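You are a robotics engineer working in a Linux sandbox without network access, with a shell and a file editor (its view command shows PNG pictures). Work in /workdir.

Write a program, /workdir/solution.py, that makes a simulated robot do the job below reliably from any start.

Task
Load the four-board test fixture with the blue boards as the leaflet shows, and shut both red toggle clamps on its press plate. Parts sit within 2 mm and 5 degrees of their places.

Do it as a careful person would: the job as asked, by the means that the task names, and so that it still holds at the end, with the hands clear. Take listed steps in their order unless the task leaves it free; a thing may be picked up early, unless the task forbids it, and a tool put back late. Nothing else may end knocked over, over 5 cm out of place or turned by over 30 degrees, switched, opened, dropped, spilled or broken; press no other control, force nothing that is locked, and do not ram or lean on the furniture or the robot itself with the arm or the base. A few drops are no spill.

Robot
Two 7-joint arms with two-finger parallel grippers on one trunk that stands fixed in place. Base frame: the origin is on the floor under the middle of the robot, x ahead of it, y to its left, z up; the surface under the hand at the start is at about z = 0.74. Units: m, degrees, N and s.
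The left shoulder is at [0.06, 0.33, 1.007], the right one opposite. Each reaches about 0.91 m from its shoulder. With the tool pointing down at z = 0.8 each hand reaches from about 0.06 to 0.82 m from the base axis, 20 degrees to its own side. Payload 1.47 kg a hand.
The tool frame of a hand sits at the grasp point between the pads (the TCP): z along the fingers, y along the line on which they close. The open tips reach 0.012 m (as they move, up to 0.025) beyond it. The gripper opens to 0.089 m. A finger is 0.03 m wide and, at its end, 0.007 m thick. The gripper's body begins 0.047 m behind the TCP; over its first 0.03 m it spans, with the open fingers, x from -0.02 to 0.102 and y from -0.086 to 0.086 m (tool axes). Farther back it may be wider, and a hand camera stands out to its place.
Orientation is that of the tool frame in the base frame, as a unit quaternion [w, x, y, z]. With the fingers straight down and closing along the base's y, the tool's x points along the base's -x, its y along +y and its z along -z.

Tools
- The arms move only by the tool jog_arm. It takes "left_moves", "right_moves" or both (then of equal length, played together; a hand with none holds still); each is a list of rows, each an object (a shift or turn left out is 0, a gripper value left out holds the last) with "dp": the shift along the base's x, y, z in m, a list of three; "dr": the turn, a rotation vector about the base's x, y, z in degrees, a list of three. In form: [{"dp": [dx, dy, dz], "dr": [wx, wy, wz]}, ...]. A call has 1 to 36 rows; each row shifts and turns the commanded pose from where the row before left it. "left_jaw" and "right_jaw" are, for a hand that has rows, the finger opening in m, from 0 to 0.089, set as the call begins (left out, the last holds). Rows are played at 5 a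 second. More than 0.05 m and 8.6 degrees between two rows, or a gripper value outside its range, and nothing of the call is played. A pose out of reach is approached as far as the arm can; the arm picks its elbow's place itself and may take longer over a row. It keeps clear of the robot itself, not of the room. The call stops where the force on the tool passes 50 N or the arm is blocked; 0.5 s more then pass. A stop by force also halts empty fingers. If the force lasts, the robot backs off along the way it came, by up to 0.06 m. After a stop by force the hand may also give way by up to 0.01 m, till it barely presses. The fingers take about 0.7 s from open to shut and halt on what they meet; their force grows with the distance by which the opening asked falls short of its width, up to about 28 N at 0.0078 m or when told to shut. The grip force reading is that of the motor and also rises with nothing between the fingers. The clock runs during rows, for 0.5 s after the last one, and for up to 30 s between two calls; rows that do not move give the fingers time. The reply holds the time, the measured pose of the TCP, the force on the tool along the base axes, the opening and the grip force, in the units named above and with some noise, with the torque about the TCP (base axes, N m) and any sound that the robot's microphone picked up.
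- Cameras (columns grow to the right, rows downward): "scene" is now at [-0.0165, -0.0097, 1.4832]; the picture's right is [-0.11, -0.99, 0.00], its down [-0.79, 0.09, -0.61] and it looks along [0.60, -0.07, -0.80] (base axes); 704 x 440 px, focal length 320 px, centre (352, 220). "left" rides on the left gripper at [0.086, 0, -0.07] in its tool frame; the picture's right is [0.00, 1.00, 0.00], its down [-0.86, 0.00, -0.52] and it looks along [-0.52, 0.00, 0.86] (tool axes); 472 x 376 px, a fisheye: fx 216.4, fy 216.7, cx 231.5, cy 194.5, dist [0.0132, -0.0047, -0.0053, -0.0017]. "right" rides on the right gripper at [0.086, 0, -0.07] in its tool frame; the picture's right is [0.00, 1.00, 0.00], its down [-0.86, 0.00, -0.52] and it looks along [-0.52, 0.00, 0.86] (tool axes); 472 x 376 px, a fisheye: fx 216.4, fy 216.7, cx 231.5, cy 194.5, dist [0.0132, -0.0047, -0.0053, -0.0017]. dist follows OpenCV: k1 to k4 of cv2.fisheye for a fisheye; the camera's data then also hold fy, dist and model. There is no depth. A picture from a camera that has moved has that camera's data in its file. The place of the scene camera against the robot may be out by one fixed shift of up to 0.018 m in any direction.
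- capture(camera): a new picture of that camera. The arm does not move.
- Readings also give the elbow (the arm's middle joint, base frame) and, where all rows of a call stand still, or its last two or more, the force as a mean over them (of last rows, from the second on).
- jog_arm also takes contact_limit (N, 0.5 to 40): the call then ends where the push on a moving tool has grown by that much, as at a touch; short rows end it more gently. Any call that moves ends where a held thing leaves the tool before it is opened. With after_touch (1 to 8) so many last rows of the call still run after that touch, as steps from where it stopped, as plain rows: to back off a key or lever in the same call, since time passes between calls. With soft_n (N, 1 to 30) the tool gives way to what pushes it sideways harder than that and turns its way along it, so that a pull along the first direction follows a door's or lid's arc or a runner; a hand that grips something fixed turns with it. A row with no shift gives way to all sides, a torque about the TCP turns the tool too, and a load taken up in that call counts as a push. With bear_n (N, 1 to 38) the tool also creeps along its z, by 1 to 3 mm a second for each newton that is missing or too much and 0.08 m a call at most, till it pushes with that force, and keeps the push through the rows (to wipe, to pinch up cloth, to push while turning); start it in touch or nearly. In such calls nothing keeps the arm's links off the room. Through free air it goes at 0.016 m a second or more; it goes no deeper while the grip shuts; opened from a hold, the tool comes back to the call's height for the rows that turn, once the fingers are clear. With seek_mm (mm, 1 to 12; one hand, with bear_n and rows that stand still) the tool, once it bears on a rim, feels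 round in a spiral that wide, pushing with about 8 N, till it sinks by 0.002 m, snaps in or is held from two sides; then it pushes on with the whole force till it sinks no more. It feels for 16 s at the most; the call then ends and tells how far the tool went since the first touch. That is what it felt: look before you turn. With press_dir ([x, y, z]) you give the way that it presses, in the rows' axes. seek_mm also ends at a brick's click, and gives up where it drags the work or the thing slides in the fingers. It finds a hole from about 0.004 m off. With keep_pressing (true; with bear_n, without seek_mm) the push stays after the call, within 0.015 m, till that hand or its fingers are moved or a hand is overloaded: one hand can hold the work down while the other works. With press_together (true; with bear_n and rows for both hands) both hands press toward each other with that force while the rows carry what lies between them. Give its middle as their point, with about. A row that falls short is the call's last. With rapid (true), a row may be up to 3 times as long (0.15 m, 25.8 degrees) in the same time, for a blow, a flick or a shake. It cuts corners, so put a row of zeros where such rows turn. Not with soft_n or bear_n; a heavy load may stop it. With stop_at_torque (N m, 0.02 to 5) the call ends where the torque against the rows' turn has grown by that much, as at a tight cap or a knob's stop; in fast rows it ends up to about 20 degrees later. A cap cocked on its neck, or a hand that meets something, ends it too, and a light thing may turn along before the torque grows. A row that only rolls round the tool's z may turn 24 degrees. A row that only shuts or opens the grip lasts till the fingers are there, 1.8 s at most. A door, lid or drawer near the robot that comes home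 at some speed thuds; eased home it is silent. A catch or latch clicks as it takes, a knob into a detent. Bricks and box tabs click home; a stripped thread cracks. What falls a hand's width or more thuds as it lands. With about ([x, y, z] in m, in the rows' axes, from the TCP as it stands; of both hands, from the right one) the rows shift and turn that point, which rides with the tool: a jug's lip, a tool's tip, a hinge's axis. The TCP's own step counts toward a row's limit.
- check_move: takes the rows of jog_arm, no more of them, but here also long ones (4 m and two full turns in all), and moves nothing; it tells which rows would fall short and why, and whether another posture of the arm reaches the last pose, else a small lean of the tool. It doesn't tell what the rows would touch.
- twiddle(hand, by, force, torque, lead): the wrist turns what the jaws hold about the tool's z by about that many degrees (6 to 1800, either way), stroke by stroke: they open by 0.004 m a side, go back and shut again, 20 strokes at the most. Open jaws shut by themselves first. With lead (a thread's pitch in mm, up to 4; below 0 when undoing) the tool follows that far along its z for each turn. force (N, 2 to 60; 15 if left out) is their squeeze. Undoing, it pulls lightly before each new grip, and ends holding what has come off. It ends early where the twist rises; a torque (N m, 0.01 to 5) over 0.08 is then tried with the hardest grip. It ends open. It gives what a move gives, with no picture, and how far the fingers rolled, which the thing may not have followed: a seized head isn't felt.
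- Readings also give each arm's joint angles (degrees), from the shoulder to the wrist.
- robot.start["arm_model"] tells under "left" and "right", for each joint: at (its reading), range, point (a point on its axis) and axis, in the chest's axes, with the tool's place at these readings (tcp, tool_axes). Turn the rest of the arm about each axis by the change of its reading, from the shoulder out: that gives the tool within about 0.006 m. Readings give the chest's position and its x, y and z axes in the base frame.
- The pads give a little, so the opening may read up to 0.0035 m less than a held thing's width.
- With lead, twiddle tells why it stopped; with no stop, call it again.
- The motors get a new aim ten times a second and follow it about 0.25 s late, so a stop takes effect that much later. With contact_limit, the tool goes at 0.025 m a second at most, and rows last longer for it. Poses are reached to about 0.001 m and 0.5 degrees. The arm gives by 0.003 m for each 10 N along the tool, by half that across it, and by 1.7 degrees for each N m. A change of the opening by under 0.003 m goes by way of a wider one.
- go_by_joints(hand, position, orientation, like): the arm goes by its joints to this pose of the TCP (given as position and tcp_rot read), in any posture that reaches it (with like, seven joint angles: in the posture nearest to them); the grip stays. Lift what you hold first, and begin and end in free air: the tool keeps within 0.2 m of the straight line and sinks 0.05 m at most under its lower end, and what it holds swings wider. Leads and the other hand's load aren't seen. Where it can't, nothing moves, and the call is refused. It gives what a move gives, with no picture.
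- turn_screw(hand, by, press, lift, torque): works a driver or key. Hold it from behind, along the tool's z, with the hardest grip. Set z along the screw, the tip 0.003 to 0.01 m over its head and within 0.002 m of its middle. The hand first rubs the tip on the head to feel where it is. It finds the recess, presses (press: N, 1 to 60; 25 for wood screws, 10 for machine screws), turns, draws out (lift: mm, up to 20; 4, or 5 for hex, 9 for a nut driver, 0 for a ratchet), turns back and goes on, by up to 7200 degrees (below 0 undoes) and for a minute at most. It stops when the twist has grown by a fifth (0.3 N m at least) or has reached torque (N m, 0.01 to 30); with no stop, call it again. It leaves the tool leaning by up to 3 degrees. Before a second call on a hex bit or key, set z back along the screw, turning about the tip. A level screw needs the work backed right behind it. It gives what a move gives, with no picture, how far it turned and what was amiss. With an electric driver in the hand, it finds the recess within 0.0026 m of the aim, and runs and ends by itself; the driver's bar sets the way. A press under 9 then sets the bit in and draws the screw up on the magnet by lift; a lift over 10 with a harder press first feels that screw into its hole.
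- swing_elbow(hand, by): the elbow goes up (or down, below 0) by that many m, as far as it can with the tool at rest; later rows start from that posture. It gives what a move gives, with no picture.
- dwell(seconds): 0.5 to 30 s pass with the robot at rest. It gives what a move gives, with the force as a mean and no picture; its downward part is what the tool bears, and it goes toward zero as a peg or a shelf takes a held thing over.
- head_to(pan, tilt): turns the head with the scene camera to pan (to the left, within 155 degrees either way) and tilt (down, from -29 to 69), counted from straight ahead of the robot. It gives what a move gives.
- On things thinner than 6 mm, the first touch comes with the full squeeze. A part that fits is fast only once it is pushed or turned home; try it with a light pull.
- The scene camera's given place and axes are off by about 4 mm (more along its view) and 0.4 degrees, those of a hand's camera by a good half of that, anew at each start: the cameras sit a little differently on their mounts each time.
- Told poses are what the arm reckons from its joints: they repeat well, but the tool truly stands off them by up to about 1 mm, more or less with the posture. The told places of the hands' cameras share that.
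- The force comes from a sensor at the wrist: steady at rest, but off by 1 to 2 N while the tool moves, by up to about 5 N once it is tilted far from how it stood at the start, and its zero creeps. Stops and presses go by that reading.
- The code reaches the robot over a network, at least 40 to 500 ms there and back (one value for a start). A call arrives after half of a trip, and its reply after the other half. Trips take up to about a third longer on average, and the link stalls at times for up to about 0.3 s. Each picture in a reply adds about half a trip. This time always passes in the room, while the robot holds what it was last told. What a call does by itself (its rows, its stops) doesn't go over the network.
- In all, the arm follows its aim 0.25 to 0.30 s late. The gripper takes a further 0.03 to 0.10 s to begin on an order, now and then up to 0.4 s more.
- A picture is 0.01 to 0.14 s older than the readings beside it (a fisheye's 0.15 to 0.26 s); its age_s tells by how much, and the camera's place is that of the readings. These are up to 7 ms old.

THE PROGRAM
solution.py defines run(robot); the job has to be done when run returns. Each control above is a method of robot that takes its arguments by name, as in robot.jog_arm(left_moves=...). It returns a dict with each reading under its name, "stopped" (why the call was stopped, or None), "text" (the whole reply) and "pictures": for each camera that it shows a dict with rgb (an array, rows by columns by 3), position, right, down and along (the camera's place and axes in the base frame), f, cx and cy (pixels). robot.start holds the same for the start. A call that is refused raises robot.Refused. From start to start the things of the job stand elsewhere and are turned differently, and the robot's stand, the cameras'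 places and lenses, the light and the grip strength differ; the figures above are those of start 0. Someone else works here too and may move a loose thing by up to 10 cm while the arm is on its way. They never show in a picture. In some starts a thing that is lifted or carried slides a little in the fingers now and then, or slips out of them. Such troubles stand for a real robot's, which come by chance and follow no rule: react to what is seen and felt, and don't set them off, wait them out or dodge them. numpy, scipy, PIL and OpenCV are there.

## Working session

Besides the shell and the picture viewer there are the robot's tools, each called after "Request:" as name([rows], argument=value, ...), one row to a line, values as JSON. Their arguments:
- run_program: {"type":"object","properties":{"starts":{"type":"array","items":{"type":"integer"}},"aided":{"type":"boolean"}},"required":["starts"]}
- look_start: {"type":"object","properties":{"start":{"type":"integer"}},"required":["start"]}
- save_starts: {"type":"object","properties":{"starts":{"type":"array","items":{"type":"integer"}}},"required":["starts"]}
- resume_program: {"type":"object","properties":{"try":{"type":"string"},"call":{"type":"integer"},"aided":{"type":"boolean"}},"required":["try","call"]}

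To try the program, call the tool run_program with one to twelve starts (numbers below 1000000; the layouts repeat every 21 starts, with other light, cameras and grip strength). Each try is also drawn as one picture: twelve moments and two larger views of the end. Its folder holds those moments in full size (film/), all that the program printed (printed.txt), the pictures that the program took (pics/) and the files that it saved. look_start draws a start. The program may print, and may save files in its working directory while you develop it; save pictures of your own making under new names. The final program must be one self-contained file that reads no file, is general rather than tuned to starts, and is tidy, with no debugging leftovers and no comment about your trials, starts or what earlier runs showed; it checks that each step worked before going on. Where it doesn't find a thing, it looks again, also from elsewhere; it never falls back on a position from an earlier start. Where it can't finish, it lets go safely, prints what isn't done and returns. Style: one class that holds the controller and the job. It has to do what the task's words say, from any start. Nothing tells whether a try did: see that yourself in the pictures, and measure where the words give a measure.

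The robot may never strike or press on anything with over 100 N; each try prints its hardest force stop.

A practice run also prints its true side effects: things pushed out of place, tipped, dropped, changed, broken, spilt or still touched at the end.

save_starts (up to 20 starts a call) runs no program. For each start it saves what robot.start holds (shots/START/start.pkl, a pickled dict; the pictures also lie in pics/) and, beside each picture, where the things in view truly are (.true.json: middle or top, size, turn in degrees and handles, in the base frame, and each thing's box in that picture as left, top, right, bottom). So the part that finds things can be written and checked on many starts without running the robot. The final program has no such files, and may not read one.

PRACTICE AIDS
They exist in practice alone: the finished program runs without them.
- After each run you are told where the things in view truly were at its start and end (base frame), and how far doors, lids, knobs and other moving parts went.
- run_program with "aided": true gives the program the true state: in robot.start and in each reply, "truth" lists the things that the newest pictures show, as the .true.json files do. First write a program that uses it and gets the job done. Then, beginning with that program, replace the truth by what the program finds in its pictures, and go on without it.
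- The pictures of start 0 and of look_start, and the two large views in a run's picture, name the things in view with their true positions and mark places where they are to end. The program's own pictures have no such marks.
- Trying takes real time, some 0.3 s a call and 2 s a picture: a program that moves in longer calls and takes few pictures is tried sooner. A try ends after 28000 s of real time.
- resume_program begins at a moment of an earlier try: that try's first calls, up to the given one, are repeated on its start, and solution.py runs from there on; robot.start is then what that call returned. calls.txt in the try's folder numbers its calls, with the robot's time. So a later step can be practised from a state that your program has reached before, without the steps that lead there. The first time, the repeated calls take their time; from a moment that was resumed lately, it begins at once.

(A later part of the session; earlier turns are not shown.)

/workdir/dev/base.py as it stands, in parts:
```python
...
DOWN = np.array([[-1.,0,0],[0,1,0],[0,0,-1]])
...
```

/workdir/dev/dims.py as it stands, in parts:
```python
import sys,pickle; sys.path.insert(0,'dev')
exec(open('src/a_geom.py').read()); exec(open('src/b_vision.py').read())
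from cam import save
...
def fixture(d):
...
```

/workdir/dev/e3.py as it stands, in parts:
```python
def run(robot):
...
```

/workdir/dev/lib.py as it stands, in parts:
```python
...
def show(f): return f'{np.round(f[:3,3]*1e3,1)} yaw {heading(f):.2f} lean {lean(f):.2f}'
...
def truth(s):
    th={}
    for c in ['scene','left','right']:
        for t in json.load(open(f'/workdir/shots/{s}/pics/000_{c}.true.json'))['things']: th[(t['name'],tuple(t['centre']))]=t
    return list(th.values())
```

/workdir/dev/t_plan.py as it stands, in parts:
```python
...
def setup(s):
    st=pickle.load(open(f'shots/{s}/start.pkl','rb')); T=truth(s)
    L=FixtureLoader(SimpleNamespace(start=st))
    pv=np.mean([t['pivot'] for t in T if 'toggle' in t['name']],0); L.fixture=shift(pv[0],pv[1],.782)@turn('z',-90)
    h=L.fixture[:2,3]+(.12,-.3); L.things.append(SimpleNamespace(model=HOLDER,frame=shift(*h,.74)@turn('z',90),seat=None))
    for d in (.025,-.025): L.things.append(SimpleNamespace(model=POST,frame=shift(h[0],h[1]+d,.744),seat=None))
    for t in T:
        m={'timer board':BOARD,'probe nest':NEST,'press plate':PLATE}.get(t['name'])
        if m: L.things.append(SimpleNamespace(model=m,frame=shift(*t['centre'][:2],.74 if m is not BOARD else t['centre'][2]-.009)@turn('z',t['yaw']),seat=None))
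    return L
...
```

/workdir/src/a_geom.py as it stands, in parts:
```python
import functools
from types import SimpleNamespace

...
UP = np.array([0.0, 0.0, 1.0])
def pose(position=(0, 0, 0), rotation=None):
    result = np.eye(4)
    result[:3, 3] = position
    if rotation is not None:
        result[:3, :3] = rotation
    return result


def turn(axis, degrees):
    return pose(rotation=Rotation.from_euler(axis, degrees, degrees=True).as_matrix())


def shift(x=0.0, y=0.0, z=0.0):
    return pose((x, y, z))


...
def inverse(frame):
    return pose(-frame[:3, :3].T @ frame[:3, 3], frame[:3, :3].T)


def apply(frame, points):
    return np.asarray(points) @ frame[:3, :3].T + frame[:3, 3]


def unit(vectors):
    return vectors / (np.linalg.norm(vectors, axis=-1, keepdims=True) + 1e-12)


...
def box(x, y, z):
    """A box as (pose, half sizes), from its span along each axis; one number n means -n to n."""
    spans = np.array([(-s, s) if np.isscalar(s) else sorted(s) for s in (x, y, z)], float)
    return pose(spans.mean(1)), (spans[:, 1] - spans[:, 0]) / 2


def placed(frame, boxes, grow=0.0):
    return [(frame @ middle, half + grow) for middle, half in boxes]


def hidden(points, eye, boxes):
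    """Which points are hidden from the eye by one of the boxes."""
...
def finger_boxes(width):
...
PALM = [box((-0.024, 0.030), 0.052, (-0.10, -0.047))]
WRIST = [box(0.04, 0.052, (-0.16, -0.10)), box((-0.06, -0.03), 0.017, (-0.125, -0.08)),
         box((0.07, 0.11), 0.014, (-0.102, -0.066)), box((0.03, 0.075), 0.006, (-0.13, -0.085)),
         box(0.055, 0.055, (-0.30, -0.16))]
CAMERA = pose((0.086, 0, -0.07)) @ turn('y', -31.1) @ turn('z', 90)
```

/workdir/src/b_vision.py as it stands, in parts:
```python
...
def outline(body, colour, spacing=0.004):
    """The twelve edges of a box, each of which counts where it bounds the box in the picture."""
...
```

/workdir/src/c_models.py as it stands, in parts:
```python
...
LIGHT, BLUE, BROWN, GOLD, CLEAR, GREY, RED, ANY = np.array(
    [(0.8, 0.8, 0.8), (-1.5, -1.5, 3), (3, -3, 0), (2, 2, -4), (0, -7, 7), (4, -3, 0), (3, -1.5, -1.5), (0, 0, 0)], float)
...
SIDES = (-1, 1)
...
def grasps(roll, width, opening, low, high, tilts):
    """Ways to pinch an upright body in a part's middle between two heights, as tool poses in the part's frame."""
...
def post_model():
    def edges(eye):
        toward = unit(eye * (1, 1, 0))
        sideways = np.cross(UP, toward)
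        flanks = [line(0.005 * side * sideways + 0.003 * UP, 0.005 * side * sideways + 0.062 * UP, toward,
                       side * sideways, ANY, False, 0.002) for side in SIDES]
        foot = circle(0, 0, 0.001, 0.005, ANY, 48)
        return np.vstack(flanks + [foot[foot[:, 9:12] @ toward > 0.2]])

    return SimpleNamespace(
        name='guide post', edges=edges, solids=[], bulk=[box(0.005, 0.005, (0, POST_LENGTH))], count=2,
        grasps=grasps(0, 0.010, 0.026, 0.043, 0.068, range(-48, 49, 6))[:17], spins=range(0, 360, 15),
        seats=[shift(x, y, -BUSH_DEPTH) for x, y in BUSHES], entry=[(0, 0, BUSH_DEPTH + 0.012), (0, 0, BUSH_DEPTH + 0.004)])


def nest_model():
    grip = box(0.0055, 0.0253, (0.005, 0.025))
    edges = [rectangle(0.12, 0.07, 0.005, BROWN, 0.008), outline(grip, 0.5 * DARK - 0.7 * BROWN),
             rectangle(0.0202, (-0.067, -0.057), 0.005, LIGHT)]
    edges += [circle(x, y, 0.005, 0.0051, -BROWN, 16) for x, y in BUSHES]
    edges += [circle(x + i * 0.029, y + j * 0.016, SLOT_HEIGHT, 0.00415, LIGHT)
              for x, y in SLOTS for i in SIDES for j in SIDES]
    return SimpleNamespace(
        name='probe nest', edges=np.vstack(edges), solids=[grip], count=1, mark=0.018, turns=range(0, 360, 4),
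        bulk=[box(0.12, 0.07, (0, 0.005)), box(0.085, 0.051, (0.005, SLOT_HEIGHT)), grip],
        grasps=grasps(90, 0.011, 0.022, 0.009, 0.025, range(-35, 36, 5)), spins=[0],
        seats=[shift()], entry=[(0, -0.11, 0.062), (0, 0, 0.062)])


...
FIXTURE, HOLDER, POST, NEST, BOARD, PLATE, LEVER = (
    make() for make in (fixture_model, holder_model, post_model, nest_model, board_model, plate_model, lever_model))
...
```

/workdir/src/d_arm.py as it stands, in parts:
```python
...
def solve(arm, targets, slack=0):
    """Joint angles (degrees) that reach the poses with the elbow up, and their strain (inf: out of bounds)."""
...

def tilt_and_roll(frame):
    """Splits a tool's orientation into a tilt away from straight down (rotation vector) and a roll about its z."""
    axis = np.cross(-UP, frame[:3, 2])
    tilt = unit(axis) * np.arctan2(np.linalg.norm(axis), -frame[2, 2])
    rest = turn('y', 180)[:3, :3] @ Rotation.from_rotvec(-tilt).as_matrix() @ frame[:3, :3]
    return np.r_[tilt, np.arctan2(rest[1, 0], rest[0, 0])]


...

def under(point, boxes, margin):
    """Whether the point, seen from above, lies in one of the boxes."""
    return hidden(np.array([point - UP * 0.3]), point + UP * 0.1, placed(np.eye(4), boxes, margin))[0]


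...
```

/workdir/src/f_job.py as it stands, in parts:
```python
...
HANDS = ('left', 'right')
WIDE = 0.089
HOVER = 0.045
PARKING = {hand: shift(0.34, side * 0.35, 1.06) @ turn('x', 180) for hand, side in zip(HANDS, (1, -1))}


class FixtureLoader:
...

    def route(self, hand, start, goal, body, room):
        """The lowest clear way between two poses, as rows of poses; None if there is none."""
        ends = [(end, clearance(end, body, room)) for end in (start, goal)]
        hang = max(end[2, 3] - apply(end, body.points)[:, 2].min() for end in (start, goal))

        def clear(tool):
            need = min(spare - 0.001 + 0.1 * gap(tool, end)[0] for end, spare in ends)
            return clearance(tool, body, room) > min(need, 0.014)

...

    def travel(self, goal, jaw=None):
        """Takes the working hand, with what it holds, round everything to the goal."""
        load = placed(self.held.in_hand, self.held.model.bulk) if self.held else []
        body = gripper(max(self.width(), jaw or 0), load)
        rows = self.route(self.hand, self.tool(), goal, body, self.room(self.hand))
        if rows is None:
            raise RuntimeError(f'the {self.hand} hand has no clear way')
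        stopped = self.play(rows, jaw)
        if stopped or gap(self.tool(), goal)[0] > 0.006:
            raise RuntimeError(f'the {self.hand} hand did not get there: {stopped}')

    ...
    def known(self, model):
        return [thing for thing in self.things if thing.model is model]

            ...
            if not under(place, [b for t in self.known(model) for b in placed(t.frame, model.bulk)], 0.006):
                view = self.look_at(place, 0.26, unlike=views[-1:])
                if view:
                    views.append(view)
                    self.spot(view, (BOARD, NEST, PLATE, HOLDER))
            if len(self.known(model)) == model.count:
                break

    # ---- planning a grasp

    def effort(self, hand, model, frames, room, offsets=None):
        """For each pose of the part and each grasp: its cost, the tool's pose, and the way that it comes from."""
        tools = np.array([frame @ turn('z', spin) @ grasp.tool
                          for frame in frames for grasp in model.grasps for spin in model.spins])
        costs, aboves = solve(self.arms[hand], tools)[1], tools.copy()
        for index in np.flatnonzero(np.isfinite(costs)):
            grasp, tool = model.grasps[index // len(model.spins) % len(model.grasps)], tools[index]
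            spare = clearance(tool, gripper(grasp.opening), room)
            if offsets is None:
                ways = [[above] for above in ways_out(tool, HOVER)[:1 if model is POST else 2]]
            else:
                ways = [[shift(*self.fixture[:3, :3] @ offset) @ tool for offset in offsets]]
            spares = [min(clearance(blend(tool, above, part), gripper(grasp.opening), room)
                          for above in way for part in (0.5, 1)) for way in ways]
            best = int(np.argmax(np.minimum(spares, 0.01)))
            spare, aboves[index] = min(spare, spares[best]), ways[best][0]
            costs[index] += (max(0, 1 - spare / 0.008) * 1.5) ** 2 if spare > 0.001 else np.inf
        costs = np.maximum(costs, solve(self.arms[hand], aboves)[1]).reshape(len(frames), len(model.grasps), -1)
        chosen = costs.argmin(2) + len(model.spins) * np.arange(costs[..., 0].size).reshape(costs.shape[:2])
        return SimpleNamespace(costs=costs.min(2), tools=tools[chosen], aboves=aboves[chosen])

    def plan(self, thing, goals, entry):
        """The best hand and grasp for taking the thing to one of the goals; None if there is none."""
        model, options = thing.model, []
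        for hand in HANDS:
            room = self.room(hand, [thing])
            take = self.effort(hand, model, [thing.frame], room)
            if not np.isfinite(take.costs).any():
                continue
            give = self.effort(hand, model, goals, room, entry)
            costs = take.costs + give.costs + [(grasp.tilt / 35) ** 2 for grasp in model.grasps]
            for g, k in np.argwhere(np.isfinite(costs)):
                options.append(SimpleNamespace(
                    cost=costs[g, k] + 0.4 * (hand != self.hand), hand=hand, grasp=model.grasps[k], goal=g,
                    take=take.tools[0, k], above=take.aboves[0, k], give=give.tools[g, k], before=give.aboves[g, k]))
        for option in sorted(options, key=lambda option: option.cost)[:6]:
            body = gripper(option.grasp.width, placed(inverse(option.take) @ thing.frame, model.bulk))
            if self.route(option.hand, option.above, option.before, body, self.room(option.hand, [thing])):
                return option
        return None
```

```bash
cd /workdir && cat > /tmp/t.py <<'EOF'
__name__='x'
exec(open('dev/t_plan.py').read())
for s in (2,11): print([(t['name'],t['pivot']) for t in truth(s) if 'toggle' in t['name']])
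for s,m in ((1,BOARD),(2,NEST),(17,NEST)):
    L=setup(s)
    for k,t in enumerate(L.known(POST)): t.frame=L.fixture@POST.seats[k]
    if m is BOARD: L.known(NEST)[0].frame=L.fixture
    for th in L.known(m):
        print(s,show(th.frame),show(inverse(L.fixture)@th.frame))
        room=L.room('left',[th]); a=L.effort('left',m,[th.frame],room); b=L.effort('left',m,[L.fixture@q for q in m.seats],room,m.entry)
        print(a.costs.round(1)); print(b.costs.min(0).round(1))
import cProfile
L=setup(0); cProfile.run('[L.plan(t,[L.fixture@q for q in t.model.seats],t.model.entry) for t in L.things[1:]]',sort='cumtime')
EOF
python /tmp/t.py | head -70
```

```text
[('first toggle clamp', [0.688, 0.085, 0.827])]
[('first toggle clamp', [0.638, 0.185, 0.827])]
1 [564. 221. 740.] yaw -91.00 lean 0.00 [-221.  -74.  -42.] yaw -1.00 lean 0.00
[[0.  0.  0.  0.  0.  0.  0.3 1.2 1.2 1.2 1.2 1.3 1.7 inf inf inf 1.2 1.2 1.2 0.3 0.  0.  0.  0.  0.  0.  inf inf inf 1.  0.9 inf inf inf inf inf inf inf inf inf inf
  inf inf inf inf inf inf inf 1.5 inf inf inf]]
[0.  0.  0.  0.  0.  0.  0.  0.  0.  0.  0.  0.1 0.8 0.8 0.1 0.  0.  0.  0.  0.  0.  0.  0.  0.  0.  0.  0.  0.  0.  0.  0.  0.  0.  0.1 1.7 1.8 inf inf inf inf inf inf
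 1.3 1.2 0.  0.  0.  0.  0.  0.  0.  0. ]
1 [358.  -6. 740.] yaw 8.00 lean 0.00 [   6. -280.  -42.] yaw 98.00 lean 0.00
[[0.1 0.  0.  0.1 0.1 0.  0.  0.  0.  0.  0.1 0.2 0.2 0.6 0.  0.  0.  0.  0.  0.  0.  0.1 0.1 0.  0.  0.1 inf inf 0.  0.  0.  0.  0.  0.1 0.4 0.6 0.6 inf inf inf inf
  0.6 0.6 0.4 0.1 0.  0.2 0.4 0.5 0.6 inf inf]]
[0.  0.  0.  0.  0.  0.  0.  0.  0.  0.  0.  0.1 0.8 0.8 0.1 0.  0.  0.  0.  0.  0.  0.  0.  0.  0.  0.  0.  0.  0.  0.  0.  0.  0.  0.1 1.7 1.8 inf inf inf inf inf inf
 1.3 1.2 0.  0.  0.  0.  0.  0.  0.  0. ]
1 [649. 233. 740.] yaw -17.00 lean 0.00 [-233.   11.  -42.] yaw 73.00 lean 0.00
[[inf inf inf inf inf inf inf inf inf inf inf inf inf inf inf inf inf inf inf inf inf inf inf inf inf inf inf inf inf inf inf inf inf inf inf inf inf 0.1 0.  0.  0.
  0.  0.4 inf inf inf inf inf inf inf inf inf]]
[0.  0.  0.  0.  0.  0.  0.  0.  0.  0.  0.  0.1 0.8 0.8 0.1 0.  0.  0.  0.  0.  0.  0.  0.  0.  0.  0.  0.  0.  0.  0.  0.  0.  0.  0.1 1.7 1.8 inf inf inf inf inf inf
 1.3 1.2 0.  0.  0.  0.  0.  0.  0.  0. ]
1 [496. -40. 749.] yaw -130.00 lean 0.00 [  40. -142.  -33.] yaw -40.00 lean 0.00
[[inf inf inf 0.  0.  0.  0.  0.  0.  0.  inf inf inf inf inf inf 0.  0.  0.  0.  0.  0.  0.  0.  0.  0.  inf inf inf inf inf inf inf inf inf inf inf inf inf inf inf
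  1.  0.  0.  0.  0.  0.  0.1 0.7 inf inf inf]]
[0.  0.  0.  0.  0.  0.  0.  0.  0.  0.  0.  0.1 0.8 0.8 0.1 0.  0.  0.  0.  0.  0.  0.  0.  0.  0.  0.  0.  0.  0.  0.  0.  0.  0.  0.1 1.7 1.8 inf inf inf inf inf inf
 1.3 1.2 0.  0.  0.  0.  0.  0.  0.  0. ]
2 [590. 299. 740.] yaw -6.00 lean 0.00 [-214.  -98.  -42.] yaw 84.00 lean 0.00
[[0.  0.  0.  0.3 0.6 1.  1.5 inf 0.9 0.2 0.  0.  0.  0.  0.  0.  0.  0.  0.  0.  0.2 0.9 inf 1.5 1.  0.6 0.3 0.  0.  0. ]]
[0.4 0.3 0.1 0.  0.1 0.3 0.4 0.5 0.6 1.6 inf inf inf inf inf inf inf inf inf inf 1.  0.  0.  0.  0.  0.  0.  0.1 0.3 0.4]
17 [687. 184. 740.] yaw 4.00 lean 0.00 [-284.   -1.  -42.] yaw 94.00 lean 0.00
[[inf inf inf inf inf inf inf inf inf inf inf  0.  0.  0.  0.  0.  0.  0.  0.  0.  0.  0.  0.  0. inf inf inf inf inf inf]]
[0.  0.  0.  0.  0.2 inf inf inf inf inf inf inf inf inf inf inf inf inf inf inf inf inf inf inf inf 0.2 0.  0.  0.  0. ]
         9443084 function calls (9432726 primitive calls) in 30.201 seconds

   Ordered by: cumulative time

   ncalls  tottime  percall  cumtime  percall filename:lineno(function)
        1    0.000    0.000   30.201   30.201 {built-in method builtins.exec}
        1    0.001    0.001   30.201   30.201 <string>:1(<module>)
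        8    0.005    0.001   30.200    3.775 f_job.py:307(plan)
       28    0.105    0.004   21.207    0.757 f_job.py:286(effort)
    14597    0.050    0.000   19.967    0.001 d_arm.py:104(clearance)
    29194    4.934    0.000   19.459    0.001 d_arm.py:92(distance)
23340/12982    0.018    0.000   15.206    0.001 {built-in method builtins.min}
    13521    0.021    0.000   14.937    0.001 f_job.py:298(<genexpr>)
   391296   13.626    0.000   13.626    0.000 {method 'reduce' of 'numpy.ufunc' objects}
   100430    0.050    0.000    9.084    0.000 {method 'max' of 'numpy.ndarray' objects}
   100430    0.030    0.000    9.034    0.000 _methods.py:41(_amax)
       12    0.011    0.001    8.769    0.731 f_job.py:116(route)
      716    1.042    0.001    7.484    0.010 d_arm.py:29(solve)
      652    0.097    0.000    6.554    0.010 d_arm.py:61(swing)
   105078    0.789    0.000    4.584    0.000 _linalg.py:2623(norm)
    13604    2.482    0.000    3.559    0.000 d_arm.py:14(forward)
   113214    0.032    0.000    2.042    0.000 {built-in method builtins.all}
     1353    0.004    0.000    1.994    0.001 f_job.py:121(clear)
    14328    0.365    0.000    1.239    0.000 a_geom.py:46(rotation_between)
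    10358    0.135    0.000    1.084    0.000 a_geom.py:56(blend)
    27216    0.513    0.000    1.015    0.000 numeric.py:2373(isclose)
   112356    0.485    0.000    0.834    0.000 _shape_base_impl.py:1211(tile)
    59108    0.033    0.000    0.796    0.000 {method 'min' of 'numpy.ndarray' objects}
    14192    0.285    0.000    0.768    0.000 numeric.py:1556(cross)
    59108    0.017    0.000    0.762    0.000 _methods.py:45(_amin)
    12888    0.580    0.000    0.695    0.000 _linalg.py:1689(svd)
   215831    0.364    0.000    0.503    0.000 _twodim_base_impl.py:176(eye)
    27333    0.313    0.000    0.436    0.000 _index_tricks_impl.py:344(__getitem__)
    42576    0.118    0.000    0.432    0.000 numeric.py:1482(moveaxis)
   108864    0.153    0.000    0.423    0.000 fromnumeric.py:89(_wrapreduction_any_all)
    81648    0.064    0.000    0.391    0.000 fromnumeric.py:2589(all)
     3970    0.016    0.000    0.386    0.000 a_geom.py:51(gap)
    20614    0.182    0.000    0.323    0.000 a_geom.py:22(turn)
    30884    0.301    0.000    0.306    0.000 a_geom.py:38(apply)
    12888    0.171    0.000    0.293    0.000 _linalg.py:382(solve)
    85152    0.166    0.000    0.263    0.000 numeric.py:1420(normalize_axis_tuple)
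    66661    0.097    0.000    0.257    0.000 a_geom.py:14(pose)
```

```bash
cd /workdir && python - <<'EOF'
s=open('src/d_arm.py').read()
i=s.index('def tilt_and_roll')
s=s[:i]+'''def unfold(arm, tools):
    """Poses as rows of position, tilt (a rotation vector) and roll, the roll counted the way the wrist can go."""
    tools = np.array(tools)
    axes = np.cross(-UP, tools[:, :3, 2])
    tilts = unit(axes) * np.arctan2(np.linalg.norm(axes, axis=1), -tools[:, 2, 2])[:, None]
    rest = DOWN[:3, :3] @ Rotation.from_rotvec(-tilts).as_matrix() @ tools[:, :3, :3]
    rolls = np.arctan2(rest[:, 1, 0], rest[:, 0, 0])
    wrist = np.radians(solve(arm, tools)[0][:, 6]) * np.sign(arm.axes[6] @ arm.tool[:3, 2])
    rolls += 2 * np.pi * np.round((wrist - wrist[0] - rolls + rolls[0]) / (2 * np.pi))
    return np.c_[tools[:, :3, 3], tilts, rolls]


def stretch(first, last, step, degrees):
    """Evenly spaced poses from after the first unfolded pose to the last."""
    change = last - first
    angle = np.degrees(np.linalg.norm(change[3:6]) + abs(change[6]))
    count = int(np.ceil(max(np.linalg.norm(change[:3]) / step, angle / degrees, 1e-6)))
    states = first + np.outer(np.arange(1, count + 1) / count, change)
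    tools = np.tile(np.eye(4), (count, 1, 1))
    tools[:, :3, 3] = states[:, :3]
    tools[:, :3, :3] = (Rotation.from_rotvec(states[:, 3:6]).as_matrix() @ DOWN[:3, :3]
                        @ Rotation.from_rotvec(states[:, 6:] * UP).as_matrix())
    return list(tools)


# ------------------------------------------------------------------ keeping clear

CORNERS = np.array([(x, y, z) for x in SIDES for y in SIDES for z in SIDES], float)
EXITS = [UP] + [UP + slope * turn('z', a)[:3, 0] for slope in (0.35, 0.8) for a in range(0, 360, 45)]


def solid(boxes, wire=False):
    """Boxes as arrays, with their corners or, for a wire frame, with points along their edges too."""
    points = [apply(middle, CORNERS * half) for middle, half in boxes]
    if wire:
        points += [apply(middle, outline(box(*half), ANY, 0.01)[:, :3]) for middle, half in boxes]
    points = np.vstack(points)
    return SimpleNamespace(into=np.array([inverse(middle)[:3] for middle, _ in boxes]).transpose(1, 0, 2),
                           halves=np.array([half for _, half in boxes], np.float32).T[..., None],
                           points=np.vstack([points.T, np.ones(len(points))]).astype(np.float32))


def distance(body, frame, other):
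    """The least distance, along a box's axes, from the body's points at this pose to the other's boxes."""
    local = ((other.into.reshape(-1, 4) @ frame).astype(np.float32) @ body.points).reshape(3, -1, body.points.shape[1])
    local = np.abs(local, out=local)
    local -= other.halves
    return float(local.max(0).min())


def clearance(tool, body, room):
    return min(distance(body, tool, room), distance(room, inverse(tool), body))


def under(point, boxes, margin):
    """Whether the point, seen from above, lies in one of the boxes."""
    return hidden(np.array([point - UP * 0.3]), point + UP * 0.1, placed(np.eye(4), boxes, margin))[0]


def gripper(width, load=()):
    return solid([*finger_boxes(width), *PALM, *WRIST, *load], wire=True)


def way_out(tool, body, room, rise, exits=EXITS):
    """The steepest way up from the pose that stays clear: its direction, and its least clearance."""
    best = UP, -np.inf
    for way in exits:
        spare = np.inf
        for height in np.arange(0.015, rise + 0.01, 0.015):
            spare = min(spare, clearance(shift(*way * height) @ tool, body, room))
            if spare < best[1]:
                break
        if spare > best[1] + 0.001:
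            best = way, spare
        if spare > 0.008:
            break
    return best


def route(arm, start, goal, body, room, floor):
    """The lowest clear way between two poses that stays above the floor, as rows of poses; None if there is none."""
    ends = [(end[:3, 3], clearance(end, body, room) - 0.001) for end in (start, goal)]
    lowest = floor - min((end[2, :3] @ body.points[:3]).min() for end in (start, goal))
    first, last = unfold(arm, [start, goal])
    outs = [way_out(end, body, room, 0.12)[0] for end in (start, goal)]
    front = np.array([-0.12, 0, 0, 0, 0, 0, 0])

    def clear(a, b):
        return all(clearance(tool, body, room) > min(
            0.012, *(spare + max(0, np.linalg.norm(tool[:2, 3] - at[:2]) - 0.03) / 10 for at, spare in ends))
            for tool in stretch(a, b, 0.012, 7))

    def ways():
        if min(first[2], last[2]) > lowest or (np.abs(last - first) < (0.05, 0.05, 1, 0.5, 0.5, 1, 0.7)).all():
            yield first, last
        for height in lowest + np.array([0, 0.015, 0.03, 0.05, 0.07, 0.1, 0.13, 0.17, 0.22]):
            a, b = (end + np.r_[out * max(height - end[2], 0), 0, 0, 0, 0] for end, out in zip((first, last), outs))
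            for middle in ([], [np.r_[a[:3], b[3:]]], [b + front], [a + front], [a + front, b + front]):
                yield first, a, *middle, b, last

    for way in ways():
        legs = [(a, b) for a, b in zip(way, way[1:]) if np.abs(b - a).max() > 1e-4]
        if all(clear(a, b) for a, b in legs):
            rows = [tool for a, b in legs for tool in stretch(a, b, 0.035, 8) + stretch(b, b, 1, 1)] + [goal]
            joints, strain = solve(arm, rows, slack=8)
            if np.isfinite(strain).all() and np.abs(np.diff(joints, axis=0)).max(initial=0) < 45:
                return rows
    return None


def viewpoint(point, away, spin):
    """The tool's pose with this orientation that shows the point in the free part of its camera's picture."""
    return shift(*point - apply(spin @ CAMERA, away * unit(np.array([0, -0.22, 1])))) @ spin
'''
open('src/d_arm.py','w').write(s)
s=open('src/a_geom.py').read()
s=s.replace("import functools\n","")
s=s.replace("CAMERA = pose(","DOWN = turn('y', 180)\nCAMERA = pose(")
open('src/a_geom.py','w').write(s)

s=open('src/f_job.py').read()
i=s.index('    def route(self'); j=s.index('    def travel(self')
s=s[:i]+s[j:]
s=s.replace("rows = self.route(self.hand, self.tool(), goal, body, self.room(self.hand))","rows = route(self.arms[self.hand], self.tool(), goal, body, self.room(self.hand), self.fixture[2, 3] + CRUISE)")
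s=s.replace("HOVER = 0.045\n","HOVER = 0.045\nCRUISE = 0.03\n")
i=s.index('    # ---- planning a grasp')
s=s[:i]+'''    # ---- planning a grasp

    def holds(self, hand, model, frames, offsets):
        """The tool's poses for each pose, grasp and spin of the part, and the arm's worst strain over the offsets."""
        tools = np.array([[[frame @ spin @ grasp.tool for spin in model.spins] for grasp in model.grasps]
                          for frame in frames])
        flat = tools.reshape(-1, 4, 4)
        strain = solve(self.arms[hand], flat)[1]
        for offset in offsets:
            able = np.isfinite(strain)
            if able.any():
                further = solve(self.arms[hand], shift(*self.fixture[:3, :3] @ offset) @ flat[able])[1]
                strain[able] = np.maximum(strain[able], further)
        return tools, strain.reshape(tools.shape[:3])

    def plan(self, thing, goals, entry):
        """The best hand and grasp for taking the thing to one of the goals; None if there is none."""
        model, options, best = thing.model, [], None
        for hand in HANDS:
            room = self.room(hand, [thing])
            takes, take_strain = self.holds(hand, model, [thing.frame], [HOVER * UP])
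            gives, give_strain = self.holds(hand, model, goals, entry)
            costs = take_strain.min(2) + give_strain.min(2) + [(grasp.tilt / 35) ** 2 for grasp in model.grasps]
            options += [SimpleNamespace(cost=costs[g, k] + 0.4 * (hand != self.hand), hand=hand, room=room, goal=g,
                                        grasp=model.grasps[k], takes=(takes[0, k], take_strain[0, k]),
                                        gives=(gives[g, k], give_strain[g, k]))
                        for g, k in np.argwhere(np.isfinite(costs))]
        for option in sorted(options, key=lambda option: option.cost):
            if best and option.cost >= best.cost:
                break
            self.detail(option, thing, entry)
            if option.cost < (best.cost if best else np.inf):
                body = gripper(option.grasp.width, placed(inverse(option.take) @ thing.frame, model.bulk))
                if route(self.arms[option.hand], option.above, option.before, body, option.room,
                         self.fixture[2, 3] + CRUISE):
                    best = option
        return best

    def detail(self, option, thing, entry):
        """Chooses an option's poses at both ends, and adds to its cost for coming near other things."""
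        body, room = gripper(option.grasp.opening), option.room
        steps = [shift(*self.fixture[:3, :3] @ offset) for offset in entry]

        def easiest(tools, strains, steps):
            spares = [min(clearance(step @ tool, body, room) for step in steps) if np.isfinite(strain) else 0
                      for tool, strain in zip(tools, strains)]
            costs = strains - strains.min() + [tightness(spare) for spare in spares]
            option.cost += costs.min()
            return tools[costs.argmin()]

        option.take = easiest(*option.takes, [shift(), shift(z=HOVER / 2)] if thing.model is POST else [shift()])
        option.give = easiest(*option.gives, [shift(), *steps])
        option.before = steps[0] @ option.give
        if np.isfinite(option.cost):
            load = [] if thing.model is POST else placed(inverse(option.take) @ thing.frame, thing.model.bulk)
            way, spare = way_out(option.take, gripper(option.grasp.opening, load), room, HOVER,
                                 EXITS[:1] if thing.model is POST or thing.seat is not None else EXITS)
            option.above = shift(*way * HOVER) @ option.take
            option.cost += tightness(spare) + 0.3 * np.linalg.norm(way[:2])
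'''
open('src/f_job.py','w').write(s)
s=open('src/d_arm.py').read()
s=s.replace('''def under(point''','''def tightness(spare):
    return 2.5 * max(0, 1 - spare / 0.008) ** 2 if spare > 0.001 else np.inf


def under(point''')
open('src/d_arm.py','w').write(s)
s=open('src/c_models.py').read()
s=s.replace("spins=[0]","spins=[shift()]").replace("spins=range(0, 360, 15)","spins=[turn('z', a) for a in range(0, 360, 15)]")
open('src/c_models.py','w').write(s)
s=open('dev/t_plan.py').read()
s=s.replace("pv=np.mean([t['pivot'] for t in T if 'toggle' in t['name']],0);","pv=np.mean([np.array(t['pivot'])+(0,-.135 if 'first' in t['name'] else .135,0) for t in T if 'toggle' in t['name']],0);")
open('dev/t_plan.py','w').write(s)
EOF
export OMP_NUM_THREADS=1 OPENBLAS_NUM_THREADS=1; python dev/t_plan.py 0 1 2 3 4 5 6 7 8 9 10 > /tmp/a.txt & python dev/t_plan.py 11 12 13 14 15 16 17 18 19 20 > /tmp/b.txt; wait; cat /tmp/a.txt /tmp/b.txt
```

```text
0 [ 0.64 -0.05]:  po0r[0.6 t12] po1r[0.0 t-6] ne0l[0.4 t5] bo2l[0.0 t0] bo3l[0.5 t14] bo0l[0.0 t0] bo1r[0.4 t0] pl0r[0.0 t0] 1.9
1 [0.64 0.  ]:  po0r[1.1 t-24] po1r[0.0 t6] ne0l[0.4 t0] bo0l[0.0 t-7] bo2l[0.0 t0] board:NONE bo3l[0.0 t0] pl0r[0.4 t0] 2.0
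2 [ 0.69 -0.05]:  po0r[1.3 t30] po1r[0.2 t12] ne0l[0.6 t15] bo2l[0.0 t7] bo3l[0.2 t-14] bo1r[3.3 t0] bo0r[0.5 t-21] pl0r[0.0 t5] 5.9
3 [ 0.64 -0.05]:  po0r[0.6 t12] po1r[0.0 t-6] ne0l[0.4 t5] bo2l[0.0 t0] bo0r[0.7 t-14] bo1r[0.0 t-7] bo3r[0.0 t0] pl0r[0.0 t0] 1.7
4 [ 0.64 -0.05]:  po0r[0.6 t12] po1r[0.0 t-6] ne0l[0.4 t5] bo2l[0.0 t0] bo0l[0.0 t0] bo3l[0.0 t7] bo1r[0.9 t-14] pl0r[0.0 t0] 1.8
5 [ 0.69 -0.05]:  po0r[1.3 t30] po1r[0.2 t12] ne0l[0.6 t-15] bo2l[0.0 t0] bo3l[0.2 t-14] bo1r[0.4 t7] bo0r[0.7 t7] pl0r[0.0 t5] 1.9
6 [ 0.69 -0.05]:  po0r[1.3 t30] po1r[0.2 t12] ne0l[0.6 t15] bo2l[0.0 t0] bo3l[0.3 t14] bo1r[0.5 t0] bo0r[0.8 t7] pl0r[0.0 t-5] 1.9
7 [ 0.64 -0.05]:  po0r[0.6 t12] po1r[0.0 t-6] ne0l[0.4 t5] bo2l[0.0 t0] bo0l[0.0 t0] bo3l[0.0 t-7] bo1r[0.6 t-7] pl0r[0.0 t0] 1.6
8 [ 0.69 -0.05]:  po0r[1.3 t30] po1r[0.2 t12] ne0l[0.6 t15] bo2l[0.0 t0] bo3l[0.2 t-14] bo1r[0.9 t7] bo0r[0.5 t21] pl0r[0.0 t5] 2.0
9 [ 0.69 -0.1 ]:  po0r[1.2 t-24] po1r[0.3 t12] ne0l[0.8 t-20] bo2l[0.1 t-7] bo1r[0.6 t0] bo3r[0.0 t0] bo0r[0.2 t7] pl0r[0.0 t0] 2.0
10 [0.64 0.1 ]:  po0r[2.0 t42] po1r[0.0 t6] ne0l[0.4 t0] bo0l[0.2 t-14] bo2l[0.0 t-7] bo3l[0.1 t0] bo1l[0.0 t0] pl0r[0.6 t-10] 2.0
11 [0.64 0.05]:  po0r[1.4 t30] po1r[0.0 t6] ne0l[0.4 t0] bo0l[0.0 t0] bo2l[0.0 t0] bo3r[0.8 t-14] bo1r[0.0 t0] pl0r[0.2 t10] 2.7
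12 [0.64 0.  ]:  po0r[1.1 t-24] po1r[0.0 t6] ne0l[0.4 t0] bo0l[0.0 t-7] bo2l[0.0 t0] bo3l[0.0 t0] bo1l[0.2 t-14] pl0r[0.4 t0] 1.8
13 [ 0.64 -0.05]:  po0r[0.6 t12] po1r[0.0 t-6] ne0l[0.4 t5] bo2l[0.0 t0] bo0l[0.0 t0] bo3r[0.5 t0] bo1r[0.2 t7] pl0r[0.0 t0] 1.9
14 [0.69 0.05]:  po0r[2.8 t-48] po1r[0.2 t12] ne0l[0.7 t-10] bo2l[0.0 t0] bo3l[0.0 t0] bo0l[0.0 t-7] bo1l[0.8 t-14] pl0r[1.0 t-15] 2.0
15 [0.69 0.  ]:  po0r[1.8 t36] po1r[0.2 t12] ne0l[0.6 t-10] bo2l[0.0 t0] bo3l[0.3 t-14] bo0l[0.3 t-7] bo1r[0.6 t7] pl0r[0.4 t5] 1.7
16 [0.64 0.1 ]:  po0r[2.0 t42] po1r[0.0 t6] ne0l[0.4 t0] bo0l[0.2 t-14] bo2l[0.0 t0] bo1l[0.0 t0] bo3l[0.0 t0] pl0r[0.6 t10] 1.7
17 [ 0.69 -0.1 ]:  po0r[1.2 t-24] po1r[0.3 t12] probe nest:NONE bo1r[0.0 t0] bo2r[0.0 t0] bo3r[0.0 t0] bo0r[0.3 t14] pl0r[0.0 t0] 1.6
18 [0.64 0.  ]:  po0r[1.1 t-24] po1r[0.0 t6] ne0l[0.4 t0] bo2l[0.4 t0] bo0l[0.0 t0] bo3l[0.0 t-7] bo1l[0.2 t-14] pl0r[0.5 t-10] 2.5
19 [0.64 0.1 ]:  po0r[2.0 t42] po1r[0.0 t6] ne0l[0.7 t-15] bo3l[0.3 t-14] bo0l[0.0 t0] bo1l[0.0 t0] bo2l[0.0 t0] pl0r[0.6 t10] 1.7
20 [0.69 0.05]:  po0r[2.8 t48] po1r[0.2 t12] ne0l[0.4 t5] bo2l[0.0 t0] bo3l[0.4 t-7] bo0l[0.1 t-7] bo1l[0.7 t-21] pl0r[0.8 t20] 2.0
```

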